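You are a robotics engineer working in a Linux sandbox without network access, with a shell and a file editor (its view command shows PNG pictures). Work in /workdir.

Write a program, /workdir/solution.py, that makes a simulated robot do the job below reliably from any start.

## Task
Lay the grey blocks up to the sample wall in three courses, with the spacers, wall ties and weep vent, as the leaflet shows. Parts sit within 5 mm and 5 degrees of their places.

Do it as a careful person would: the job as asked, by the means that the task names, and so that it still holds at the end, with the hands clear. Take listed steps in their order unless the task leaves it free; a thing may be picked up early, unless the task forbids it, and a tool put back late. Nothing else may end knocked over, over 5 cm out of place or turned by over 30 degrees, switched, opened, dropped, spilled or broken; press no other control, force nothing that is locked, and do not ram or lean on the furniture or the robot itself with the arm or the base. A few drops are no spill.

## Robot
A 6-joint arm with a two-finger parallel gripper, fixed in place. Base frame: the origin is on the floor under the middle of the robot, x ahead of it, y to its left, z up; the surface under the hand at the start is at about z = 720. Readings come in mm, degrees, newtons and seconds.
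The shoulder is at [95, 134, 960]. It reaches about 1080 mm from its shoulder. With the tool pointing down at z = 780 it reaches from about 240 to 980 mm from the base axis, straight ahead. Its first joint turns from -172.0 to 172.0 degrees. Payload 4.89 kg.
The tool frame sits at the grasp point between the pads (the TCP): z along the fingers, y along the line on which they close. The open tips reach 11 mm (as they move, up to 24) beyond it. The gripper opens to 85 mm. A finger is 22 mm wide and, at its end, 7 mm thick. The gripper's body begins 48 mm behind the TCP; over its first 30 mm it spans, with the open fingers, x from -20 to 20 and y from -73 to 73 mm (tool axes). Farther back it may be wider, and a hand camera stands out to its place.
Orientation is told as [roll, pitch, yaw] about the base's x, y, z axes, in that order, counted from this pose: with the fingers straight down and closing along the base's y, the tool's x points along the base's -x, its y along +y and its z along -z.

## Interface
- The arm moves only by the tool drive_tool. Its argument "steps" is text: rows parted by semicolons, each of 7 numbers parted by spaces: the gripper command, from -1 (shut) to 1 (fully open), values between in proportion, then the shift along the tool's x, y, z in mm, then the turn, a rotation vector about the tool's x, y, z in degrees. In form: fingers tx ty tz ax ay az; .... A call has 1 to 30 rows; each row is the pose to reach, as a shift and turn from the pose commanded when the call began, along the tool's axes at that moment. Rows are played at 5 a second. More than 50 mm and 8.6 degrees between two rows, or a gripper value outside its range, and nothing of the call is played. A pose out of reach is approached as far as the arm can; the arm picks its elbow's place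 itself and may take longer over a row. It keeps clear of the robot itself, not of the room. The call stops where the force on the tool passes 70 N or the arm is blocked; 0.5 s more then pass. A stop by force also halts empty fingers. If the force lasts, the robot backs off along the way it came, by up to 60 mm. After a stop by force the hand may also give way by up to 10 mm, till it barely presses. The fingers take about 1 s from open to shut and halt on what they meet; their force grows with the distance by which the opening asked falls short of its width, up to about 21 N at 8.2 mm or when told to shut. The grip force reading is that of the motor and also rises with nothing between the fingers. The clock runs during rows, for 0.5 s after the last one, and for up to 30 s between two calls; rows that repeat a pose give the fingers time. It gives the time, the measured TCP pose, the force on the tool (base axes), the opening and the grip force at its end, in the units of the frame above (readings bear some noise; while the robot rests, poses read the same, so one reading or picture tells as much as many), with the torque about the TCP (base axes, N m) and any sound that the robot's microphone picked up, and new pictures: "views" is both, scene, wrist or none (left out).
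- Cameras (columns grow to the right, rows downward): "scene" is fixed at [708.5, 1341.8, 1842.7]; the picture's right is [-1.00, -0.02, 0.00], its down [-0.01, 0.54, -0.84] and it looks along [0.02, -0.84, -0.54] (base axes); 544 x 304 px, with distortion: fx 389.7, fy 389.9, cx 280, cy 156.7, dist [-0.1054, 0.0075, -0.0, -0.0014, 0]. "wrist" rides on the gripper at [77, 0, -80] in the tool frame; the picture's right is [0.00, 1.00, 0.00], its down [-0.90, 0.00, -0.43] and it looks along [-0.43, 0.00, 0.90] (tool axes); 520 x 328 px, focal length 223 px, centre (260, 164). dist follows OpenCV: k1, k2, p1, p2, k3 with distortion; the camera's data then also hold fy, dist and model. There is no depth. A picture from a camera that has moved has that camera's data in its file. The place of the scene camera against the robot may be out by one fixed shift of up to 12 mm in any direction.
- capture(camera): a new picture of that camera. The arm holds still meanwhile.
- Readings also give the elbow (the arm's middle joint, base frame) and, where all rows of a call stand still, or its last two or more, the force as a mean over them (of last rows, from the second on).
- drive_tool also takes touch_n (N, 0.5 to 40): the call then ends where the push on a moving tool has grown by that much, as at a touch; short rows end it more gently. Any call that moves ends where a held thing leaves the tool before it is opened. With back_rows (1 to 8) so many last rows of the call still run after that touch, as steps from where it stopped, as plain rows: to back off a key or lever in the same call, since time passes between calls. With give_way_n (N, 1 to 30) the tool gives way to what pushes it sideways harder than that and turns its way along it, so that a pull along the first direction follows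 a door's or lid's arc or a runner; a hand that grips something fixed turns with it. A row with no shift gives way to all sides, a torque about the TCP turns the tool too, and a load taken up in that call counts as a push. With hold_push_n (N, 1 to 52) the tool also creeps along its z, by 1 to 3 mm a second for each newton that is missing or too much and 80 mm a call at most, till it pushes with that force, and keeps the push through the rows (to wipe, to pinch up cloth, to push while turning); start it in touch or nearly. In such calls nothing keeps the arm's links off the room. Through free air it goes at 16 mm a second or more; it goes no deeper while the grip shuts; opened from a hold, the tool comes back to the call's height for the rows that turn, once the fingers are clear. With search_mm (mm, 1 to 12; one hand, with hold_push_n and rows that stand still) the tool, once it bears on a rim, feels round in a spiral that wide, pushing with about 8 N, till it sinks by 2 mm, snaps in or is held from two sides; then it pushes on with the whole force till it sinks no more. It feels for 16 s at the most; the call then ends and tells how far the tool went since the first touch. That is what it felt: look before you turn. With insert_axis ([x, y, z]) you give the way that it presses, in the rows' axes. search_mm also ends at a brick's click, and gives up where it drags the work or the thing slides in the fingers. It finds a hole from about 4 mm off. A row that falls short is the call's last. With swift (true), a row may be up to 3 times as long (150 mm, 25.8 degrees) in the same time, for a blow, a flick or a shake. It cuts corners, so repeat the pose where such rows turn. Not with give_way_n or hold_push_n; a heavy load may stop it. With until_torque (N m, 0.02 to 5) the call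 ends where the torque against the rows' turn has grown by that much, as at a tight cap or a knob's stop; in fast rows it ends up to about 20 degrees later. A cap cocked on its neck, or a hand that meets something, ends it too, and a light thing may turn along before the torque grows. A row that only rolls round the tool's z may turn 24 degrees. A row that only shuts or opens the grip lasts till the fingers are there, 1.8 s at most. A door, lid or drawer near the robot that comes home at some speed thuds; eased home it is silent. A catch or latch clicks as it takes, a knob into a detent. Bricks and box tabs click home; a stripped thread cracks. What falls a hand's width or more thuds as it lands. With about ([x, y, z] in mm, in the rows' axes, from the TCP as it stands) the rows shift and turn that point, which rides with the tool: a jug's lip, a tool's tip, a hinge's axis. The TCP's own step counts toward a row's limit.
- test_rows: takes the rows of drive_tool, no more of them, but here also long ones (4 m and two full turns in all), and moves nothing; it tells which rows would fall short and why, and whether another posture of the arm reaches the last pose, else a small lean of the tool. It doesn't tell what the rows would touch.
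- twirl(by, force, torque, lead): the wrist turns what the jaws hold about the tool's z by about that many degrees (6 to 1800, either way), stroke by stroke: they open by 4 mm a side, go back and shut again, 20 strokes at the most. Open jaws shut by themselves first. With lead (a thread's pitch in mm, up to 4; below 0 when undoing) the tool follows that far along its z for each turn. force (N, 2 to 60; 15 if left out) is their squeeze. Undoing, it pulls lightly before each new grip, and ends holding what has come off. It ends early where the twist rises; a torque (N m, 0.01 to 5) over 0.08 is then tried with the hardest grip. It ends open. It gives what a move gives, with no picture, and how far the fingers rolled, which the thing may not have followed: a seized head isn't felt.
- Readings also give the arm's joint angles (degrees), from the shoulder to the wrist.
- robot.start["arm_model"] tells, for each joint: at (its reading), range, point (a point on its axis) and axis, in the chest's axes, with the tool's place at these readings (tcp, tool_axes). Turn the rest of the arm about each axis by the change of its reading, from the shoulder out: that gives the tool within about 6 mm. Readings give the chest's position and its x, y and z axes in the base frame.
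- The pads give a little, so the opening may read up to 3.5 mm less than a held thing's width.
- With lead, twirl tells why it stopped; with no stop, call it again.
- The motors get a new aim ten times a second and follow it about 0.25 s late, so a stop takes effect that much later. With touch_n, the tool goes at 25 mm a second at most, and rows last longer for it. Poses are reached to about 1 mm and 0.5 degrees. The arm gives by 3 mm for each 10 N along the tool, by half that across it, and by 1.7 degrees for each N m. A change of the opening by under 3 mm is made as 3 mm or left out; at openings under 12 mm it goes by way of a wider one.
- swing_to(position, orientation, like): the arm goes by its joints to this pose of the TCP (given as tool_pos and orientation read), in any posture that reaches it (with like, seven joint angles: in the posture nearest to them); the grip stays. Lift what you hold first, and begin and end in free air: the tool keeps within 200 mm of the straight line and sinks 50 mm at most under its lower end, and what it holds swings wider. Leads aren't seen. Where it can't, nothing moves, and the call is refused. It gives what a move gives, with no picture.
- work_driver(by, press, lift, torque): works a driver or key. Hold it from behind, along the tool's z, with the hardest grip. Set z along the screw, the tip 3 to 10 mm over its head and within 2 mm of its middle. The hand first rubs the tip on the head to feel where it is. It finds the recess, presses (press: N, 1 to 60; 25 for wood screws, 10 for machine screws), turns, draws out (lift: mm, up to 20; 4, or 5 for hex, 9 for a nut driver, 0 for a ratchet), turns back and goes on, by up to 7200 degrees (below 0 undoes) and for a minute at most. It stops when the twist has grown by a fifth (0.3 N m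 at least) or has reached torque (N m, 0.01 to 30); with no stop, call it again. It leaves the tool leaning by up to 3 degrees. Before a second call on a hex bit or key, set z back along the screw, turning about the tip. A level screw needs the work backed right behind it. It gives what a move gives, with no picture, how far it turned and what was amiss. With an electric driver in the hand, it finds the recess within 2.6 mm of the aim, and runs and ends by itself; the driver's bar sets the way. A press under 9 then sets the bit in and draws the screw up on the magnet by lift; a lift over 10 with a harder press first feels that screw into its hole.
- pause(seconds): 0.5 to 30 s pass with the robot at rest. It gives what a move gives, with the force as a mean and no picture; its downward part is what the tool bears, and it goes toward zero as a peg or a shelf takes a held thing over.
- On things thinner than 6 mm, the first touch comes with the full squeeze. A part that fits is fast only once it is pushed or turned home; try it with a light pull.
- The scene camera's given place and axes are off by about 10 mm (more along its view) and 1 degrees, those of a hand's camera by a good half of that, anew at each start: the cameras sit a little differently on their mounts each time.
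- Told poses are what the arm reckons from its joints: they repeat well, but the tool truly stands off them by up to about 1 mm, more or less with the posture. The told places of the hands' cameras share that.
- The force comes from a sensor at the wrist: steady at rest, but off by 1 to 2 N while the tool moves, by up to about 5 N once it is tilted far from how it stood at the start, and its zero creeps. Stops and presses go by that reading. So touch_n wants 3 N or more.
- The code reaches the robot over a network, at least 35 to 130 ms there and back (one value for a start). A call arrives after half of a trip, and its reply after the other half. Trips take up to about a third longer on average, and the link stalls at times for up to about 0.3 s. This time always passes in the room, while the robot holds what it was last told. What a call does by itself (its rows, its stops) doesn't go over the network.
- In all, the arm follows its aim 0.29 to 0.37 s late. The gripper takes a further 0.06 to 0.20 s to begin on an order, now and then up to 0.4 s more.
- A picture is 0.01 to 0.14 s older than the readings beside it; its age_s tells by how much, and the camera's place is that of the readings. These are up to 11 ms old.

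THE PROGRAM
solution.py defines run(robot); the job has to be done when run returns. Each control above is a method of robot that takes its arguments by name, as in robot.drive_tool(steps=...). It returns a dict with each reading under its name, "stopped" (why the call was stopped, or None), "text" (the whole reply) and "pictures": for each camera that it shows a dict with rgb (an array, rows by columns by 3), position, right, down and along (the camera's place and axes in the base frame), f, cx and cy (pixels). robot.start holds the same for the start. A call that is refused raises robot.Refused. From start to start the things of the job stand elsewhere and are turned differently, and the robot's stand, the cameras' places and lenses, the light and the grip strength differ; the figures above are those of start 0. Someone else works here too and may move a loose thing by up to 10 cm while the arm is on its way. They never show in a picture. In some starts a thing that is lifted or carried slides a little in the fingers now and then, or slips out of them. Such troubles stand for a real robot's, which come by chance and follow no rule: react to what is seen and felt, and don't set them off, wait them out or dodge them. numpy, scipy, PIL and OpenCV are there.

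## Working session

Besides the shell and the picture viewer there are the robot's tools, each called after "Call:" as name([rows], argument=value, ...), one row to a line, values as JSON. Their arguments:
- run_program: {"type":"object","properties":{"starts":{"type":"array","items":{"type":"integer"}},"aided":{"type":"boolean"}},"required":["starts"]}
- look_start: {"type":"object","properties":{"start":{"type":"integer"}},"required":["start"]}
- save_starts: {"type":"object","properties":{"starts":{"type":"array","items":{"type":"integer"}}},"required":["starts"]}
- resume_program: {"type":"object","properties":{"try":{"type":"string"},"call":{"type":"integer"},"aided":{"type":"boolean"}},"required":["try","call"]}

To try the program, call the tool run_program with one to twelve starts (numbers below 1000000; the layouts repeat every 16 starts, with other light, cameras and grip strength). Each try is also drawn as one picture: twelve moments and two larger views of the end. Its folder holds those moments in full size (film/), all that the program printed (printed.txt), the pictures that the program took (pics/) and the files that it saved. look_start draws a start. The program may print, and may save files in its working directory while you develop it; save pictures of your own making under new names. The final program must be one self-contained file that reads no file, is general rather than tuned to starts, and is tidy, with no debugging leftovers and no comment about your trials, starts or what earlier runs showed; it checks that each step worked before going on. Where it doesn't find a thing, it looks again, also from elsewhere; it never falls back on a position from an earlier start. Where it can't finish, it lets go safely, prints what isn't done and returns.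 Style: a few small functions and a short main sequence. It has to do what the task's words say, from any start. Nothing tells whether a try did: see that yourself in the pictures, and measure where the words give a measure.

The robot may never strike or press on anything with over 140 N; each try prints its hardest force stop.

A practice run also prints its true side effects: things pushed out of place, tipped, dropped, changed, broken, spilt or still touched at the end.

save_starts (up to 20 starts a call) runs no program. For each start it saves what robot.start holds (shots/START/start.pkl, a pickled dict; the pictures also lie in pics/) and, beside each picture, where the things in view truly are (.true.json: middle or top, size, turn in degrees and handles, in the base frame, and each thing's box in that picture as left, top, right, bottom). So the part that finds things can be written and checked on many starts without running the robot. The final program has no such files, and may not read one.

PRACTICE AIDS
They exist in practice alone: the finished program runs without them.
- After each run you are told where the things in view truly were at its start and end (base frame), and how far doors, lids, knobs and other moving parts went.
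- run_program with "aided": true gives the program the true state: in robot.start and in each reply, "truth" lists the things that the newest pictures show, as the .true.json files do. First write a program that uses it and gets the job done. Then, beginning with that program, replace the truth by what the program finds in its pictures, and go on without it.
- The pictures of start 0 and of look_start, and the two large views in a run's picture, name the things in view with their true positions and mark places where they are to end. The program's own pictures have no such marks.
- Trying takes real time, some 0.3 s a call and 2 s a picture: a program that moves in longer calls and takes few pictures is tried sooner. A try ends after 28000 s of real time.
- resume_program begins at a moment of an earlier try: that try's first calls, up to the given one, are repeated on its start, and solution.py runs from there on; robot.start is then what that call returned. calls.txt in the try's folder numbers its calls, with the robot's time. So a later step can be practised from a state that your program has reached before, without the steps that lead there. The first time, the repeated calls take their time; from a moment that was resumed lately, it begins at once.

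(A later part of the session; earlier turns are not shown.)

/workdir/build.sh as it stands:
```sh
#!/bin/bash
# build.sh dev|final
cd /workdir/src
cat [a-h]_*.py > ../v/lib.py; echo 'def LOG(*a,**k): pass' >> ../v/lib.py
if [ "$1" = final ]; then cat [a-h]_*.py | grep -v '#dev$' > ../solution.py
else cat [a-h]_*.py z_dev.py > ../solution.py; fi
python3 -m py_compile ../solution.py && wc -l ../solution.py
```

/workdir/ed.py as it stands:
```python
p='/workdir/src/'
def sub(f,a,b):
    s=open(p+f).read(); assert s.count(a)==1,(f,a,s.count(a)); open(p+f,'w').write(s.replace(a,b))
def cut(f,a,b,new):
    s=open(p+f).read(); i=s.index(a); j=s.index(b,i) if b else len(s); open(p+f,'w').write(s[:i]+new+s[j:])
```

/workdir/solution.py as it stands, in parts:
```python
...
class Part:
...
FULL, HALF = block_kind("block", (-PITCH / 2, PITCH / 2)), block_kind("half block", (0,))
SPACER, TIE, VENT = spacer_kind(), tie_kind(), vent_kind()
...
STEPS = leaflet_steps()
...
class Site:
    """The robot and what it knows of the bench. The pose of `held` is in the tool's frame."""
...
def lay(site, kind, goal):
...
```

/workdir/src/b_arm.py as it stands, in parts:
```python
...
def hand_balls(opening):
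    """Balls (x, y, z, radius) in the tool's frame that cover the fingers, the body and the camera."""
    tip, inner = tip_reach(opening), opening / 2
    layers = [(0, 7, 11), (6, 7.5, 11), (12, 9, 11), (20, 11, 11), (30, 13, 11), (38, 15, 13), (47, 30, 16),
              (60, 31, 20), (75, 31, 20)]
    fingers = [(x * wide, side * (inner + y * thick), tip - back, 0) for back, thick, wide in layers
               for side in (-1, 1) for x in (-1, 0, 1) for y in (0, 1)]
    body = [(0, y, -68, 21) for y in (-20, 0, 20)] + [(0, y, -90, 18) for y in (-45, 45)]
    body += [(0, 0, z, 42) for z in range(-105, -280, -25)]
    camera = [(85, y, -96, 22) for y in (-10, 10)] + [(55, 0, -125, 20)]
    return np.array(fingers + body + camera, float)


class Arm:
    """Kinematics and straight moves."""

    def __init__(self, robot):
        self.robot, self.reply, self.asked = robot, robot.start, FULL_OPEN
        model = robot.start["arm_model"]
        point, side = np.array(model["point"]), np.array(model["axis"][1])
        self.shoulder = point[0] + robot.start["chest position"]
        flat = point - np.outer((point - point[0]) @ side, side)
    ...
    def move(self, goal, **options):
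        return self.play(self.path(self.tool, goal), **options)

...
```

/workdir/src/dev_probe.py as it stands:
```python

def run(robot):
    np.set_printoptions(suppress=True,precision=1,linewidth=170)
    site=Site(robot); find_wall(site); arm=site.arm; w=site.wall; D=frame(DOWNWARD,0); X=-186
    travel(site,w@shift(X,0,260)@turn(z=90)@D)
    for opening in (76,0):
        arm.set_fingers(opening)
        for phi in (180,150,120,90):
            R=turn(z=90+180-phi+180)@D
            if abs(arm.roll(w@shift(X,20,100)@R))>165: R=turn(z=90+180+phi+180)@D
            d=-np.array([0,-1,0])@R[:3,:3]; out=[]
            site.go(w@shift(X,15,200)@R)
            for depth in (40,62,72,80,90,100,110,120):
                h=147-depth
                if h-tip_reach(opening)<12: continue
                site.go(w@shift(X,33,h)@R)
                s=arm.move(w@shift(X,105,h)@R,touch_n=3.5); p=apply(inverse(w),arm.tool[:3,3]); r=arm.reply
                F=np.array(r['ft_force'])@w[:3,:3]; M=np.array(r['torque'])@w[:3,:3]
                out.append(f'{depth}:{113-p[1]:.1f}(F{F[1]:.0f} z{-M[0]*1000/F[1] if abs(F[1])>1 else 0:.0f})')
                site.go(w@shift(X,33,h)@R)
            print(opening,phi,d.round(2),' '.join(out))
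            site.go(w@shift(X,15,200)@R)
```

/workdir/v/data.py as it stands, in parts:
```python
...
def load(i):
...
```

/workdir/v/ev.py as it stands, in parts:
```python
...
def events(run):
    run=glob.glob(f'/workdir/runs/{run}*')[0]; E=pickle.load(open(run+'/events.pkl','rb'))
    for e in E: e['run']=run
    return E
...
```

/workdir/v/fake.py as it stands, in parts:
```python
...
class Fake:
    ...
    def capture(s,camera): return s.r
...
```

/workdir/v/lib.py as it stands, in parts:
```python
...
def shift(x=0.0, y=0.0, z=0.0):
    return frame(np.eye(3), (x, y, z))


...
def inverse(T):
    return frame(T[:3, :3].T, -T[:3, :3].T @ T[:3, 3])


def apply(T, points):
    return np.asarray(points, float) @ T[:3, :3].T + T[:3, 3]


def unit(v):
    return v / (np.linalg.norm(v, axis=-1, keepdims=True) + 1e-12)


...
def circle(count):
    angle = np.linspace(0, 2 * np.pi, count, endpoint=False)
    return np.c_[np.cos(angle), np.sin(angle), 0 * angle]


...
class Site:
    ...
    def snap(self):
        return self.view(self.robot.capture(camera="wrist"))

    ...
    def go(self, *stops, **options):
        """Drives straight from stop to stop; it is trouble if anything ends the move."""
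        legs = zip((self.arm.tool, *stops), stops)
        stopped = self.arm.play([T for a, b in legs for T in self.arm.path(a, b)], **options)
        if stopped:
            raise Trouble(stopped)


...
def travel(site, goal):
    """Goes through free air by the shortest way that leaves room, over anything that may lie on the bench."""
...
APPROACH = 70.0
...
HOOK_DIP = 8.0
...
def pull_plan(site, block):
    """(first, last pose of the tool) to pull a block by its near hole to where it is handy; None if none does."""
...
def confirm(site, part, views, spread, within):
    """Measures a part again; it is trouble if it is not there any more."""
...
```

```bash
cd /workdir && sed -i 's/90+180-phi+180/270-phi/; s/90+180+phi+180/270+phi/; s/site.go(w@shift(X,33,h)@R)$/arm.move(w@shift(X,33,h)@R,touch_n=12)/' src/dev_probe.py && cat src/[a-h]_*.py src/dev_probe.py | grep -v '#dev$' > solution.py; python3 -m py_compile solution.py; cat src/dev_probe.py | tail -16
```

```text
        arm.set_fingers(opening)
        for phi in (180,150,120,90):
            R=turn(z=270-phi)@D
            if abs(arm.roll(w@shift(X,20,100)@R))>165: R=turn(z=270+phi)@D
            d=-np.array([0,-1,0])@R[:3,:3]; out=[]
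            site.go(w@shift(X,15,200)@R)
            for depth in (40,62,72,80,90,100,110,120):
                h=147-depth
                if h-tip_reach(opening)<12: continue
                arm.move(w@shift(X,33,h)@R,touch_n=12)
                s=arm.move(w@shift(X,105,h)@R,touch_n=3.5); p=apply(inverse(w),arm.tool[:3,3]); r=arm.reply
                F=np.array(r['ft_force'])@w[:3,:3]; M=np.array(r['torque'])@w[:3,:3]
                out.append(f'{depth}:{113-p[1]:.1f}(F{F[1]:.0f} z{-M[0]*1000/F[1] if abs(F[1])>1 else 0:.0f})')
                arm.move(w@shift(X,33,h)@R,touch_n=12)
            print(opening,phi,d.round(2),' '.join(out))
            site.go(w@shift(X,15,200)@R)
```

Call:
run_program(starts=[22], aided=true)

```text
start 22: the program ran to its end; ended at 422 s after 217 calls; force stops 0; side effects: none; picture: runs/013_start22/film.png
truly, at the start (base frame, mm): slim block middle [460.0, 541.0, 748.0], turned -89.0 degrees; slim block middle [433.0, -214.0, 748.0], turned -90.0 degrees; joint spacer middle [380.0, 184.0, 739.0], turned 113.0 degrees; joint spacer middle [488.0, 371.0, 739.0], turned 63.0 degrees; joint spacer middle [689.0, 447.0, 739.0], turned 124.0 degrees; joint spacer middle [486.0, 253.0, 739.0], turned -138.0 degrees; slim half block middle [456.0, -52.0, 748.0], turned -86.0 degrees; slim block middle [532.0, 588.0, 748.0], turned -90.0 degrees; slim half block middle [555.0, -258.0, 748.0], turned -32.0 degrees; joint spacer middle [496.0, 128.0, 739.0], turned -176.0 degrees; joint spacer middle [514.0, 42.0, 739.0], turned 88.0 degrees; joint spacer middle [412.0, 76.0, 739.0], turned -95.0 degrees; joint spacer middle [791.0, -53.0, 739.0], turned -21.0 degrees; slim block middle [643.0, 609.0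, 748.0], turned 99.0 degrees; slim block middle [881.0, 541.0, 748.0], turned 177.0 degrees; wall tie middle [704.0, -194.0, 740.0], turned -174.0 degrees
truly, at the end (base frame, mm): slim block middle [460.0, 541.0, 748.0], turned -89.0 degrees; slim block middle [433.0, -214.0, 748.0], turned -90.0 degrees; joint spacer middle [380.0, 184.0, 739.0], turned 113.0 degrees; joint spacer middle [488.0, 371.0, 739.0], turned 63.0 degrees; joint spacer middle [689.0, 447.0, 739.0], turned 124.0 degrees; joint spacer middle [486.0, 253.0, 739.0], turned -138.0 degrees; slim half block middle [456.0, -52.0, 748.0], turned -86.0 degrees; slim block middle [532.0, 588.0, 748.0], turned -90.0 degrees; slim half block middle [555.0, -258.0, 748.0], turned -32.0 degrees; joint spacer middle [496.0, 128.0, 739.0], turned -176.0 degrees; joint spacer middle [514.0, 42.0, 739.0], turned 88.0 degrees; joint spacer middle [412.0, 76.0, 739.0], turned -95.0 degrees; joint spacer middle [791.0, -53.0, 739.0], turned -21.0 degrees; slim block middle [643.0, 609.0, 748.0], turned 99.0 degrees; slim block middle [881.0, 541.0, 748.0], turned 177.0 degrees; wall tie middle [704.0, -194.0, 740.0], turned -174.0 degrees
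76 180 [-1.  0.  0.] 40:15.9(F-1 z64) 62:18.6(F-0 z0) 72:20.1(F-0 z0) 80:20.6(F-0 z0) 90:53.4(F-0 z0) 100:53.7(F-1 z0) 110:53.5(F-0 z0) 120:53.4(F-2 z117)
76 150 [-0.9 -0.5  0. ] 40:45.5(F-0 z0) 62:46.3(F-1 z0) 72:45.4(F-0 z0) 80:45.7(F-1 z0) 90:54.2(F-1 z0) 100:53.2(F-1 z108) 110:53.6(F-2 z105) 120:62.3(F-2 z56)
76 120 [-0.5 -0.9  0. ] 40:66.7(F-3 z63) 62:67.0(F-1 z93) 72:66.6(F-1 z120) 80:66.8(F-2 z63) 90:66.6(F-2 z68) 100:66.7(F-3 z82) 110:66.9(F-2 z78) 120:66.6(F-3 z50)
76 90 [-0. -1.  0.] 40:70.2(F-1 z93) 62:70.5(F-3 z68) 72:70.0(F-2 z68) 80:70.4(F-3 z86) 90:70.5(F-2 z78) 100:70.3(F-2 z64) 110:70.2(F-1 z92) 120:70.3(F-2 z62)
0 180 [-1.  0.  0.] 40:16.9(F-1 z150) 62:18.5(F-1 z71) 72:20.3(F-1 z0) 80:20.3(F-1 z0) 90:53.9(F-0 z0) 100:53.5(F-0 z0) 110:54.0(F-1 z0)
0 150 [-0.9 -0.5  0. ] 40:31.7(F-0 z0) 62:39.9(F-0 z0) 72:41.4(F-0 z0) 80:41.1(F-0 z0) 90:53.4(F-1 z108) 100:53.1(F-0 z0) 110:54.3(F-1 z0)
0 120 [-0.5 -0.9  0. ] 40:42.6(F-1 z0) 62:59.1(F-1 z136) 72:59.2(F-1 z0) 80:59.3(F-1 z136) 90:59.2(F-0 z0) 100:59.2(F-0 z0) 110:59.5(F0 z0)
0 90 [-0. -1.  0.] 40:43.0(F-1 z0) 62:61.1(F-0 z0) 72:61.1(F-0 z0) 80:61.9(F-1 z0) 90:62.1(F-1 z0) 100:61.3(F-0 z0) 110:61.6(F-0 z0)
```

```bash
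cd /workdir && sed -i 's/for opening in (76,0)/for opening in (0,)/; s/for phi in (180,150,120,90)/for phi in (180,0,20,45,70)/; s/for depth in (40,62,72,80,90,100,110,120)/for depth in ((50,55,83,86) if phi==180 else (52,58,64,70,78,90,110) if phi==0 else (70,90,110))/; s/shift(X,33,h)/shift(X,Y,h)/g; s/shift(X,15,200)/shift(X,Y,200)/g; s/d=-np.array/Y=33 if phi==180 else -15; d=-np.array/; s/X=-186/X=-190/' src/dev_probe.py && cat src/[a-h]_*.py src/dev_probe.py | grep -v '#dev$' > solution.py; python3 -m py_compile solution.py; cat > v/mkresume.py <<'E'
# mkresume.py RUN CALL [body.py]: solution.py that goes on from that call with the site's state restored
import sys,pickle,glob,subprocess,base64,re
run=glob.glob(f'/workdir/runs/{sys.argv[1]}*')[0]; call=int(sys.argv[2])
E=pickle.load(open(run+'/events.pkl','rb')); e=[e for e in E if e['n']<=call+1][-1]
st=pickle.load(open(f"/workdir/shots/{int(run.split('start')[-1])%16}/start.pkl",'rb'))
loose=list(e['loose'])+([e['part']] if e['part'] and e['tag']=='confirm' and e['part'][1][2,3]<e['wall'][2,3]+4 else [])
S=dict(wall=e['wall'],mount=e['mount'],rack=e['rack'],loose=loose,laid=e['laid'],model=st['arm_model'])
subprocess.run(['/workdir/build.sh','dev'])
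body=open(sys.argv[3]).read() if len(sys.argv)>3 else '''
def body(site):
    try:
        for kind,place in STEPS[len(site.laid):]: lay(site,kind,site.wall@place)
    except Trouble as t: print('stopped',t)
'''
open('/workdir/solution.py','a').write(f'''
import base64
_S=_pk.loads(base64.b64decode({base64.b64encode(pickle.dumps(S))!r}))
def _run(robot):
    robot.start=dict(robot.pause(seconds=0.5),arm_model=_S['model'],pictures=robot.capture(camera='wrist')['pictures'])
    site=Site(robot); K={{k.name:k for k in (FULL,HALF,SPACER,TIE,VENT)}}
    site.wall,site.mount,site.rack=_S['wall'],_S['mount'],_S['rack']; site.surveyed=True
    site.loose,site.laid=([Part(K[n],T) for n,T in _S[k]] for k in ('loose','laid'))
    body(site)
'''+body)
print(e['n'],e['tag'],len(S['loose']),len(S['laid']))
E
```

```text
(no output)
```

Call:
run_program(starts=[22])

```text
start 22: the program ran to its end; ended at 261 s after 90 calls; force stops 0; side effects: none; picture: runs/014_start22/film.png
truly, at the start (base frame, mm): slim block middle [460.0, 541.0, 748.0], turned -89.0 degrees; slim block middle [433.0, -214.0, 748.0], turned -90.0 degrees; joint spacer middle [380.0, 184.0, 739.0], turned 113.0 degrees; joint spacer middle [488.0, 371.0, 739.0], turned 63.0 degrees; joint spacer middle [689.0, 447.0, 739.0], turned 124.0 degrees; joint spacer middle [486.0, 253.0, 739.0], turned -138.0 degrees; slim half block middle [456.0, -52.0, 748.0], turned -86.0 degrees; slim block middle [532.0, 588.0, 748.0], turned -90.0 degrees; slim half block middle [555.0, -258.0, 748.0], turned -32.0 degrees; joint spacer middle [496.0, 128.0, 739.0], turned -176.0 degrees; joint spacer middle [514.0, 42.0, 739.0], turned 88.0 degrees; joint spacer middle [412.0, 76.0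, 739.0], turned -95.0 degrees; joint spacer middle [791.0, -53.0, 739.0], turned -21.0 degrees; slim block middle [643.0, 609.0, 748.0], turned 99.0 degrees; slim block middle [881.0, 541.0, 748.0], turned 177.0 degrees; wall tie middle [704.0, -194.0, 740.0], turned -174.0 degrees
truly, at the end (base frame, mm): slim block middle [460.0, 541.0, 748.0], turned -89.0 degrees; slim block middle [433.0, -214.0, 748.0], turned -90.0 degrees; joint spacer middle [380.0, 184.0, 739.0], turned 113.0 degrees; joint spacer middle [488.0, 371.0, 739.0], turned 63.0 degrees; joint spacer middle [689.0, 447.0, 739.0], turned 124.0 degrees; joint spacer middle [486.0, 253.0, 739.0], turned -138.0 degrees; slim half block middle [456.0, -52.0, 748.0], turned -86.0 degrees; slim block middle [532.0, 588.0, 748.0], turned -90.0 degrees; slim half block middle [555.0, -258.0, 748.0], turned -32.0 degrees; joint spacer middle [496.0, 128.0, 739.0], turned -176.0 degrees; joint spacer middle [514.0, 42.0, 739.0], turned 88.0 degrees; joint spacer middle [412.0, 76.0, 739.0], turned -95.0 degrees; joint spacer middle [791.0, -53.0, 739.0], turned -21.0 degrees; slim block middle [643.0, 609.0, 748.0], turned 99.0 degrees; slim block middle [881.0, 541.0, 748.0], turned 177.0 degrees; wall tie middle [704.0, -194.0, 740.0], turned -174.0 degrees
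0 180 [-1.  0.  0.] 50:17.8(F-0 z0) 55:18.0(F-1 z0) 83:20.1(F-1 z0) 86:53.8(F-1 z0)
0 0 [ 1. -0.  0.] 52:18.5(F-0 z0) 58:19.7(F-1 z0) 64:20.1(F-0 z0) 70:19.6(F-1 z0) 78:20.5(F-1 z0) 90:90.3(F-0 z0) 110:97.8(F-0 z0)
0 20 [ 0.9 -0.3  0. ] 70:23.7(F-1 z0) 90:88.5(F-0 z0) 110:95.4(F-1 z0)
0 45 [ 0.7 -0.7  0. ] 70:27.6(F-2 z65) 90:72.2(F-1 z0) 110:78.0(F-0 z0)
0 70 [ 0.3 -0.9  0. ] 70:60.1(F-2 z119) 90:54.9(F-1 z109) 110:59.9(F-1 z0)
```

```bash
cd /workdir && python3 - <<'E'
from ed import *
cut('b_arm.py','    layers = [(0, 7, 11)','class Arm:','''    layers = [(tip - back, inner + thick, wide) for back, thick, wide in
              ((0, 7, 11), (6, 7.5, 11), (12, 9, 11), (20, 11, 11), (30, 13, 11), (38, 15, 13), (47, 30, 16))]
    layers += [(z, max(outer, inner + 33), 20) for z, outer in ((-40, 44), (-49, 54), (-58, 62), (-70, 62), (-82, 62))]
    fingers = [(x * wide, side * y, z, 0) for z, outer, wide in layers
               for side in (-1, 1) for x in (-1, 0, 1) for y in (inner, (inner + outer) / 2, outer)]
    collar = [(x, y, z, 8) for x, y, _ in 47 * circle(24) for z in (-90, -105, -120)]
    body = [(0, y, -68, 21) for y in (-20, 0, 20)] + [(0, 0, z, 44) for z in range(-125, -280, -25)]
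    camera = [(x, y, z, 20) for x, z in ((77, -95), (85, -114), (55, -112)) for y in (-5, 5)]
    return np.array(fingers + collar + body + camera, float)


''')
E
cat > v/body.py <<'E'
def body(site):
    arm=site.arm; w=site.wall
    block=max([p for p in site.loose if p.kind is FULL],key=lambda p:np.linalg.norm(p.pose[:3,3]-arm.shoulder))
    first,last=pull_plan(site,block); arm.asked=0
    def show(s):
        r=arm.reply; t=min([t for t in site.robot.capture(camera='wrist')['truth'] if t['name']=='slim block'],key=lambda t:np.linalg.norm(t['centre']-block.pose[:3,3]))
        print(s,'tool',((arm.tool-first)[:3,3]@w[:3,:3]).round(1),'F',np.array(r['ft_force'])@w[:3,:3],'block',apply(inverse(w),t['centre']),t['yaw']+135,t['tilt'])
    travel(site,first@shift(z=-APPROACH)); confirm(site,block,[site.snap()],block.kind.sliding,4)
    site.go(shift(z=HOOK_DIP+6)@first); show('above')
    print(arm.move(first,touch_n=6)); show('in')
    for s in (4,8,12,16,20,25,30,40):
        arm.move(shift(*s*unit((last-first)[:3,3]))@first); show(s)
E
python3 v/mkresume.py 011_start19 76 v/body.py; sed -n 74,80p runs/011_start19/calls.txt
```

```text
1328 ../solution.py
77 pull [-337.  270.    0.] tilt 30 by [  15. -119.    0.] 18 1
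74 149.4 s capture
75 151.1 s drive_tool
76 152.6 s drive_tool
77 152.7 s capture
78 158.8 s drive_tool
79 158.9 s capture
80 160.5 s drive_tool
```

Call:
resume_program(try="011_start19", call=76, aided=true)

```text
start 19: the program ran to its end; ended at 176 s after 24 calls; force stops 0; side effects: sw block21 is still touched; picture: runs/015_start19/film.png
truly, at the start (base frame, mm): slim block middle [850.0, 192.0, 748.0], turned -131.0 degrees; slim block middle [309.0, -331.0, 748.0], turned -135.0 degrees; joint spacer middle [679.0, 60.0, 739.0], turned -31.0 degrees; joint spacer middle [734.0, 0.0, 739.0], turned 130.0 degrees; joint spacer middle [647.0, -27.0, 739.0], turned -168.0 degrees; joint spacer middle [581.0, -113.0, 739.0], turned -120.0 degrees; slim half block middle [388.0, -374.0, 748.0], turned 59.0 degrees; slim block middle [932.0, 127.0, 748.0], turned -122.0 degrees; slim half block middle [308.0, -491.0, 748.0], turned 63.0 degrees; joint spacer middle [562.0, -224.0, 739.0], turned 151.0 degrees; joint spacer middle [648.0, -161.0, 739.0], turned -90.0 degrees; joint spacer middle [429.0, -223.0, 739.0], turned 96.0 degrees; joint spacer middle [498.0, -339.0, 739.0], turned 172.0 degrees; slim block middle [981.0, 18.0, 748.0], turned 38.0 degrees; slim block middle [1116.0, -151.0, 748.0], turned 162.0 degrees; wall tie middle [660.0, -631.0, 723.0], turned -46.0 degrees
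truly, at the end (base frame, mm): slim block middle [850.0, 192.0, 748.0], turned -131.0 degrees; slim block middle [309.0, -331.0, 748.0], turned -135.0 degrees; joint spacer middle [679.0, 60.0, 739.0], turned -31.0 degrees; joint spacer middle [734.0, 0.0, 739.0], turned 130.0 degrees; joint spacer middle [647.0, -27.0, 739.0], turned -168.0 degrees; joint spacer middle [581.0, -113.0, 739.0], turned -120.0 degrees; slim half block middle [388.0, -374.0, 748.0], turned 59.0 degrees; slim block middle [932.0, 127.0, 748.0], turned -122.0 degrees; slim half block middle [308.0, -491.0, 748.0], turned 63.0 degrees; joint spacer middle [562.0, -224.0, 739.0], turned 151.0 degrees; joint spacer middle [687.0, -92.0, 739.0], turned -62.0 degrees; joint spacer middle [429.0, -223.0, 739.0], turned 96.0 degrees; joint spacer middle [498.0, -339.0, 739.0], turned 172.0 degrees; slim block middle [757.0, -126.0, 756.0], turned 45.0 degrees; slim block middle [1087.0, -134.0, 748.0], turned 156.0 degrees; wall tie middle [660.0, -631.0, 723.0], turned -46.0 degrees
[4 t161] confirm block q0.52 at -336.7 270.2 0.0 | 0.0 0.0 117.1 d -0.2 -0.2 0.0 0.0 0.0 -0.1 ERR [ 0.7 -1.1  0.6] yaw 0.0 tilt 0
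above tool [-0.2 -0.1 14.2] F [ 0.5 -0.5  1.4] block [-337.3  271.3   27.9] 297.0 0
None
in tool [-0.1 -0.2 -0.5] F [ 0.3 -0.3  1.5] block [-337.3  271.3   27.9] 297.0 0
4 tool [ 0.3 -3.8  0.8] F [0.8 0.1 1.2] block [-337.3  271.3   27.9] 297.0 0
8 tool [ 1.6 -5.4  1.2] F [-0.9  5.5  2.9] block [-338.   270.6   27.9] 297.0 0
12 tool [  2.4 -11.6   2.8] F [-0.6  7.8  6.8] block [-335.9  265.6   27.9] 296.0 0
16 tool [  2.2 -14.3   2.5] F [-0.5 10.3 11.4] block [-335.2  263.5   27.9] 295.0 0
20 tool [  2.5 -19.3   2.5] F [ 0.6 10.2 12.8] block [-333.8  259.3   28.9] 294.0 0
25 tool [  2.9 -24.1   2.1] F [-0.5 12.7 16.7] block [-332.4  255.    27.9] 293.0 0
30 tool [  3.6 -28.8   2. ] F [-2.  14.6 19.6] block [-331.6  250.1   27.9] 292.0 0
40 tool [  5.1 -40.1   1.8] F [-2.3 15.6 21.4] block [-328.8  238.8   27.9] 291.0 0
```

```bash
cd /workdir && ls src v runs && wc -l src/*.py && cat build.sh && cat src/a_geom.py src/b_arm.py
```

```text
runs:
002_start0
003_start0
004_start1
005_start1
005_start2
005_start3
005_start6
006_start0
006_start10
006_start11
006_start12
006_start13
006_start14
006_start15
006_start4
006_start5
006_start7
006_start8
006_start9
007_start0
008_start0
009_start1
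010_start1
011_start17
011_start19
011_start20
011_start22
012_start22
013_start22
014_start22
015_start19

src:
a_geom.py
b_arm.py
c_view.py
d_things.py
dev_phys.py
dev_probe.py
dev_survey.py
e_find.py
f_site.py
g_plan.py
h_act.py
z_dev.py

v:
a.png
b.png
ba0.py
body.py
c.png
cal0.pkl
cam.py
data.py
dbg.py
dbg2.py
dbg3.py
dbg4.py
dbg5.py
draw.py
ev.py
fake.py
lg.py
lib.py
lib_old.py
m0.py
map.py
mkparts.py
mkresume.py
o1.txt
o2.txt
ov.py
parts.pkl
reach.py
reach2.py
s1.py
s2.py
s3.py
s4.py
s5.py
scene0.png
scene1.png
show.py
t1.py
t2.py
t3.py
t4.py
t5.py
t6.py
t7.py
wrist0.png
wrist1.png
  139 src/a_geom.py
  125 src/b_arm.py
  228 src/c_view.py
  136 src/d_things.py
   45 src/dev_phys.py
   22 src/dev_probe.py
   41 src/dev_survey.py
  131 src/e_find.py
  147 src/f_site.py
  147 src/g_plan.py
  236 src/h_act.py
   39 src/z_dev.py
 1436 total
#!/bin/bash
# build.sh dev|final
cd /workdir/src
cat [a-h]_*.py > ../v/lib.py; echo 'def LOG(*a,**k): pass' >> ../v/lib.py
if [ "$1" = final ]; then cat [a-h]_*.py | grep -v '#dev$' > ../solution.py
else cat [a-h]_*.py z_dev.py > ../solution.py; fi
python3 -m py_compile ../solution.py && wc -l ../solution.py
"""Builds the block leaf of a cavity wall, step by step as the leaflet shows.

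Poses are 4 x 4 matrices in the base frame, in mm. The wall's frame lies on the bench top under the
middle of the row of pegs: x runs along the wall, y towards the sample wall, z up.
"""
import heapq
import itertools
from collections import namedtuple
from functools import lru_cache

import cv2
import numpy as np
from scipy.ndimage import maximum_filter
from scipy.optimize import least_squares
from scipy.signal import fftconvolve
from scipy.spatial.transform import Rotation

BENCH_Z = 720.0
PLATE = 8.0
BLOCK_WIDTH, BLOCK_HEIGHT, JOINT = 56.0, 57.15, 9.5
COURSE = BLOCK_HEIGHT + JOINT
PITCH = 101.6
HOLE_RADIUS, STUD, STUD_FOOT, STUD_TIP, FLANGE = 14.85, 14.0, 13.5, 10.4, 25.0
PEGS = PITCH * np.array([-1.5, -0.5, 0.5, 1.5])
BRICK_HOLES = np.array([[x, 183.8, 142.0] for x in (-156.6, -101.6, -46.6, 46.6, 101.6, 156.6)])
BRICK_HOLE_RADIUS = 17.0
BRACKETS = np.array([[-PITCH, 94.7, PLATE + BLOCK_HEIGHT], [PITCH, 94.7, PLATE + BLOCK_HEIGHT],
                     [0.0, 94.7, PLATE + BLOCK_HEIGHT + COURSE]])
TIE_LENGTH, TIE_HALF_WIDTH, TIE_HOOK, WIRE = 107.0, 16.0, 30.5, 2.4
VENT_SIZE = np.array([68.0, 7.0, 62.5])
FULL_OPEN = 85.0
UP = np.array([0.0, 0.0, 1.0])
DOWNWARD = np.diag([-1.0, 1.0, -1.0])


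class Trouble(Exception):
    """A move that did not work; it may be tried again after a fresh look."""


# ---------------------------------------------------------------- geometry

def frame(rotation, position):
    T = np.eye(4)
    T[:3, :3], T[:3, 3] = rotation, position
    return T


def shift(x=0.0, y=0.0, z=0.0):
    return frame(np.eye(3), (x, y, z))


def turn(x=0.0, y=0.0, z=0.0):
    """A turn by a rotation vector, in degrees."""
    return frame(cv2.Rodrigues(np.radians([x, y, z]).astype(float))[0], 0)


def nudges(rows):
    """Poses from rows of three shifts and a rotation vector."""
    poses = np.tile(np.eye(4), (len(rows), 1, 1))
    poses[:, :3, :3], poses[:, :3, 3] = Rotation.from_rotvec(rows[:, 3:], degrees=True).as_matrix(), rows[:, :3]
    return poses


def nudge(six):
    return nudges(np.array([six], float))[0]


def inverse(T):
    return frame(T[:3, :3].T, -T[:3, :3].T @ T[:3, 3])


def apply(T, points):
    return np.asarray(points, float) @ T[:3, :3].T + T[:3, 3]


def unit(v):
    return v / (np.linalg.norm(v, axis=-1, keepdims=True) + 1e-12)


def rotation_vector(T):
    return Rotation.from_matrix(T[:3, :3]).as_rotvec(degrees=True)


def gap(A, B):
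    """Distance and angle between two poses."""
    return np.linalg.norm(A[:3, 3] - B[:3, 3]), np.linalg.norm(rotation_vector(inverse(A) @ B))


def heading(T):
    return np.degrees(np.arctan2(T[1, 0], T[0, 0]))


def tilt(T):
    return np.degrees(np.arccos(np.clip(abs(T[2, 2]), 0, 1)))


def circle(count):
    angle = np.linspace(0, 2 * np.pi, count, endpoint=False)
    return np.c_[np.cos(angle), np.sin(angle), 0 * angle]


def box(x, y, z, T=np.eye(4)):
    """A box as (pose of its middle, half sizes), from its three ranges in the frame T."""
    low, high = np.array([x, y, z], float).T
    return T @ shift(*(low + high) / 2), abs(high - low) / 2


def moved(T, boxes):
    return [(T @ middle, half) for middle, half in boxes]


def corners(one_box):
    middle, half = one_box
    return apply(middle, half * np.array(list(itertools.product((-1, 1), repeat=3))))


def in_box_frames(points, boxes):
    middles = np.array([middle for middle, _ in boxes])
    local = (points[None] - middles[:, None, :3, 3]) @ middles[:, :3, :3]
    return local, np.array([half for _, half in boxes])[:, None]


def distance_to(boxes, points):
    """Signed distance from each point to the nearest box."""
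    local, half = in_box_frames(points, boxes)
    out = abs(local) - half
    return (np.linalg.norm(np.maximum(out, 0), axis=2) + np.minimum(out.max(2), 0)).min(0)


def hidden_by(boxes, points, eye):
    """Which points have a box between them and the eye."""
    if not boxes or not len(points):
        return np.zeros(len(points), bool)
    start, half = in_box_frames(points + 3 * unit(eye - points), boxes)
    ray = in_box_frames(eye[None], boxes)[0] - start + 1e-9
    a, b = (-half - start) / ray, (half - start) / ray
    enter, leave = np.minimum(a, b).max(2), np.maximum(a, b).min(2)
    return (np.maximum(enter, 0) < np.minimum(leave, 1)).any(0)


# ---------------------------------------------------------------- the arm

NO_LOAD = np.zeros((0, 3))


def tip_reach(opening):
    """How far the fingertips stand beyond the TCP; the linkage pushes them out as they shut."""
    return np.sqrt(57.5 ** 2 - (opening / 2 - 5.7) ** 2) - 33.0


def finger_boxes(opening, margin=0.0):
    tip, inner, m = tip_reach(opening), opening / 2, margin
    return [box((-w - m, w + m), (side * (inner - m), side * (inner + thick + m)), (tip - back, tip - front + m))
            for side in (-1, 1) for w, thick, front, back in ((11, 7, 1, 40), (7, 13, 4, 45), (13, 27, 44, 90))]


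@lru_cache
def hand_balls(opening):
    """Balls (x, y, z, radius) in the tool's frame that cover the fingers, the body and the camera."""
    tip, inner = tip_reach(opening), opening / 2
    layers = [(tip - back, inner + thick, wide) for back, thick, wide in
              ((0, 7, 11), (6, 7.5, 11), (12, 9, 11), (20, 11, 11), (30, 13, 11), (38, 15, 13), (47, 30, 16))]
    layers += [(z, max(outer, inner + 33), 20) for z, outer in ((-40, 44), (-49, 54), (-58, 62), (-70, 62), (-82, 62))]
    fingers = [(x * wide, side * y, z, 0) for z, outer, wide in layers
               for side in (-1, 1) for x in (-1, 0, 1) for y in (inner, (inner + outer) / 2, outer)]
    collar = [(x, y, z, 8) for x, y, _ in 47 * circle(24) for z in (-90, -105, -120)]
    body = [(0, y, -68, 21) for y in (-20, 0, 20)] + [(0, 0, z, 44) for z in range(-125, -280, -25)]
    camera = [(x, y, z, 20) for x, z in ((77, -95), (85, -114), (55, -112)) for y in (-5, 5)]
    return np.array(fingers + collar + body + camera, float)


class Arm:
    """Kinematics and straight moves."""

    def __init__(self, robot):
        self.robot, self.reply, self.asked = robot, robot.start, FULL_OPEN
        model = robot.start["arm_model"]
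        point, side = np.array(model["point"]), np.array(model["axis"][1])
        self.shoulder = point[0] + robot.start["chest position"]
        flat = point - np.outer((point - point[0]) @ side, side)
        self.upper, self.fore = np.linalg.norm(flat[3] - flat[1]), np.linalg.norm(flat[4] - flat[3])
        self.offset = (point[5] - point[0]) @ side
        self.wrist = abs((point[6] - point[5]) @ model["axis"][5])
        self.hand = abs((model["tcp"] - point[5]) @ model["axis"][6])

    @property
    def tool(self):
        rotation = Rotation.from_euler("xyz", self.reply["orientation"], degrees=True).as_matrix()
        return frame(rotation @ DOWNWARD, self.reply["tool_pos"])

    @property
    def opening(self):
        return self.reply["opening"]

    def wrist_axes(self, position, along):
        """The wrist's centre, the axis of the elbow and the axis of the fifth joint."""
        centre = position - self.hand * along
        x, y, _ = centre - self.shoulder
        swing = np.arctan2(y, x) - np.arcsin(min(1, self.offset / np.hypot(x, y)))
        side = np.array([-np.sin(swing), np.cos(swing), 0])
        return centre, side, unit(np.cross(along, side))

    def roll(self, T):
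        """The angle of the last joint."""
        fifth = self.wrist_axes(T[:3, 3], T[:3, 2])[2]
        return np.degrees(np.arctan2(fifth @ T[:3, 1], -fifth @ T[:3, 0]))

    def link_balls(self, T):
        """Balls that cover the forearm and the wrist with the tool at T; None if T is out of reach."""
        centre, side, fifth = self.wrist_axes(T[:3, 3], T[:3, 2])
        fourth = centre - self.wrist * fifth
        span = fourth - self.offset * side - self.shoulder
        length, ahead = np.linalg.norm(span), np.cross(side, UP)
        if not 230 < length < self.upper + self.fore - 4 or span @ ahead < 60 \
                or abs(self.roll(T)) > 170 or abs(side @ T[:3, 2]) > 0.94:
            return None
        along = (self.upper ** 2 - self.fore ** 2 + length ** 2) / (2 * length)
        elbow = self.shoulder + unit(span) * along + unit(np.cross(span, side)) * np.sqrt(self.upper ** 2 - along ** 2)
        end = self.shoulder + span
        links = [(elbow, end, 52, 10), (elbow + 80 * side, end, 56, 10), (end - 36 * side, fourth, 50, 6),
                 (fourth - 30 * fifth, centre, 48, 5), (centre - 30 * T[:3, 2], centre, 48, 2)]
        return np.vstack([np.c_[np.linspace(a, b, n), np.full(n, radius)] for a, b, radius, n in links])

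    def clearance(self, T, opening, obstacles, load=NO_LOAD):
        """The room round the arm, the hand and the points that it carries, with the tool at T."""
        links = self.link_balls(T)
        if links is None:
            return -np.inf
        hand = np.vstack([hand_balls(opening), np.c_[load, np.zeros(len(load))]])
        balls = np.vstack([np.c_[apply(T, hand[:, :3]), hand[:, 3]], links])
        return (distance_to(obstacles, balls[:, :3]) - balls[:, 3]).min()

    def path(self, start, goal, step=40.0, angle=7.5):
        """A straight way that starts and ends gently, keeps level things level and the last joint in range."""
        *_, z, w = Rotation.from_matrix(goal[:3, :3] @ start[:3, :3].T).as_quat()
        yaw = 2 * np.degrees(np.arctan2(z, w))
        yaw += 360 * round((self.roll(start) - self.roll(goal) - yaw) / 360)
        swing, way = rotation_vector(turn(z=-yaw) @ goal @ inverse(start)), (goal - start)[:3, 3]
        rows = int(np.ceil(max(np.linalg.norm(way) / step, np.hypot(yaw, np.linalg.norm(swing)) / angle, 0.5)))
        marks = np.r_[(np.arange(rows) + 0.5) / rows, 1, 1]
        return [frame((turn(z=s * yaw) @ turn(*s * swing) @ start)[:3, :3], start[:3, 3] + s * way) for s in marks]

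    def play(self, poses, **options):
        """Drives through the poses; gives the reason if the robot stopped short."""
        for first in range(0, len(poses), 30):
            here, fingers = inverse(self.tool), 2 * self.asked / FULL_OPEN - 1
            steps = [here @ T for T in poses[first:first + 30]]
            rows = [" ".join(f"{v:.3f}" for v in (fingers, *T[:3, 3], *rotation_vector(T))) for T in steps]
            self.reply = self.robot.drive_tool(steps="; ".join(rows), **options)
            if self.reply["stopped"]:
                return self.reply["stopped"]
        return None

    def move(self, goal, **options):
        return self.play(self.path(self.tool, goal), **options)

    def set_fingers(self, opening):
        self.asked = float(np.clip(opening, 0, FULL_OPEN))
        self.play([self.tool] * 2)

    def is_holding(self):
        self.set_fingers(0)
        return self.opening > 2
```

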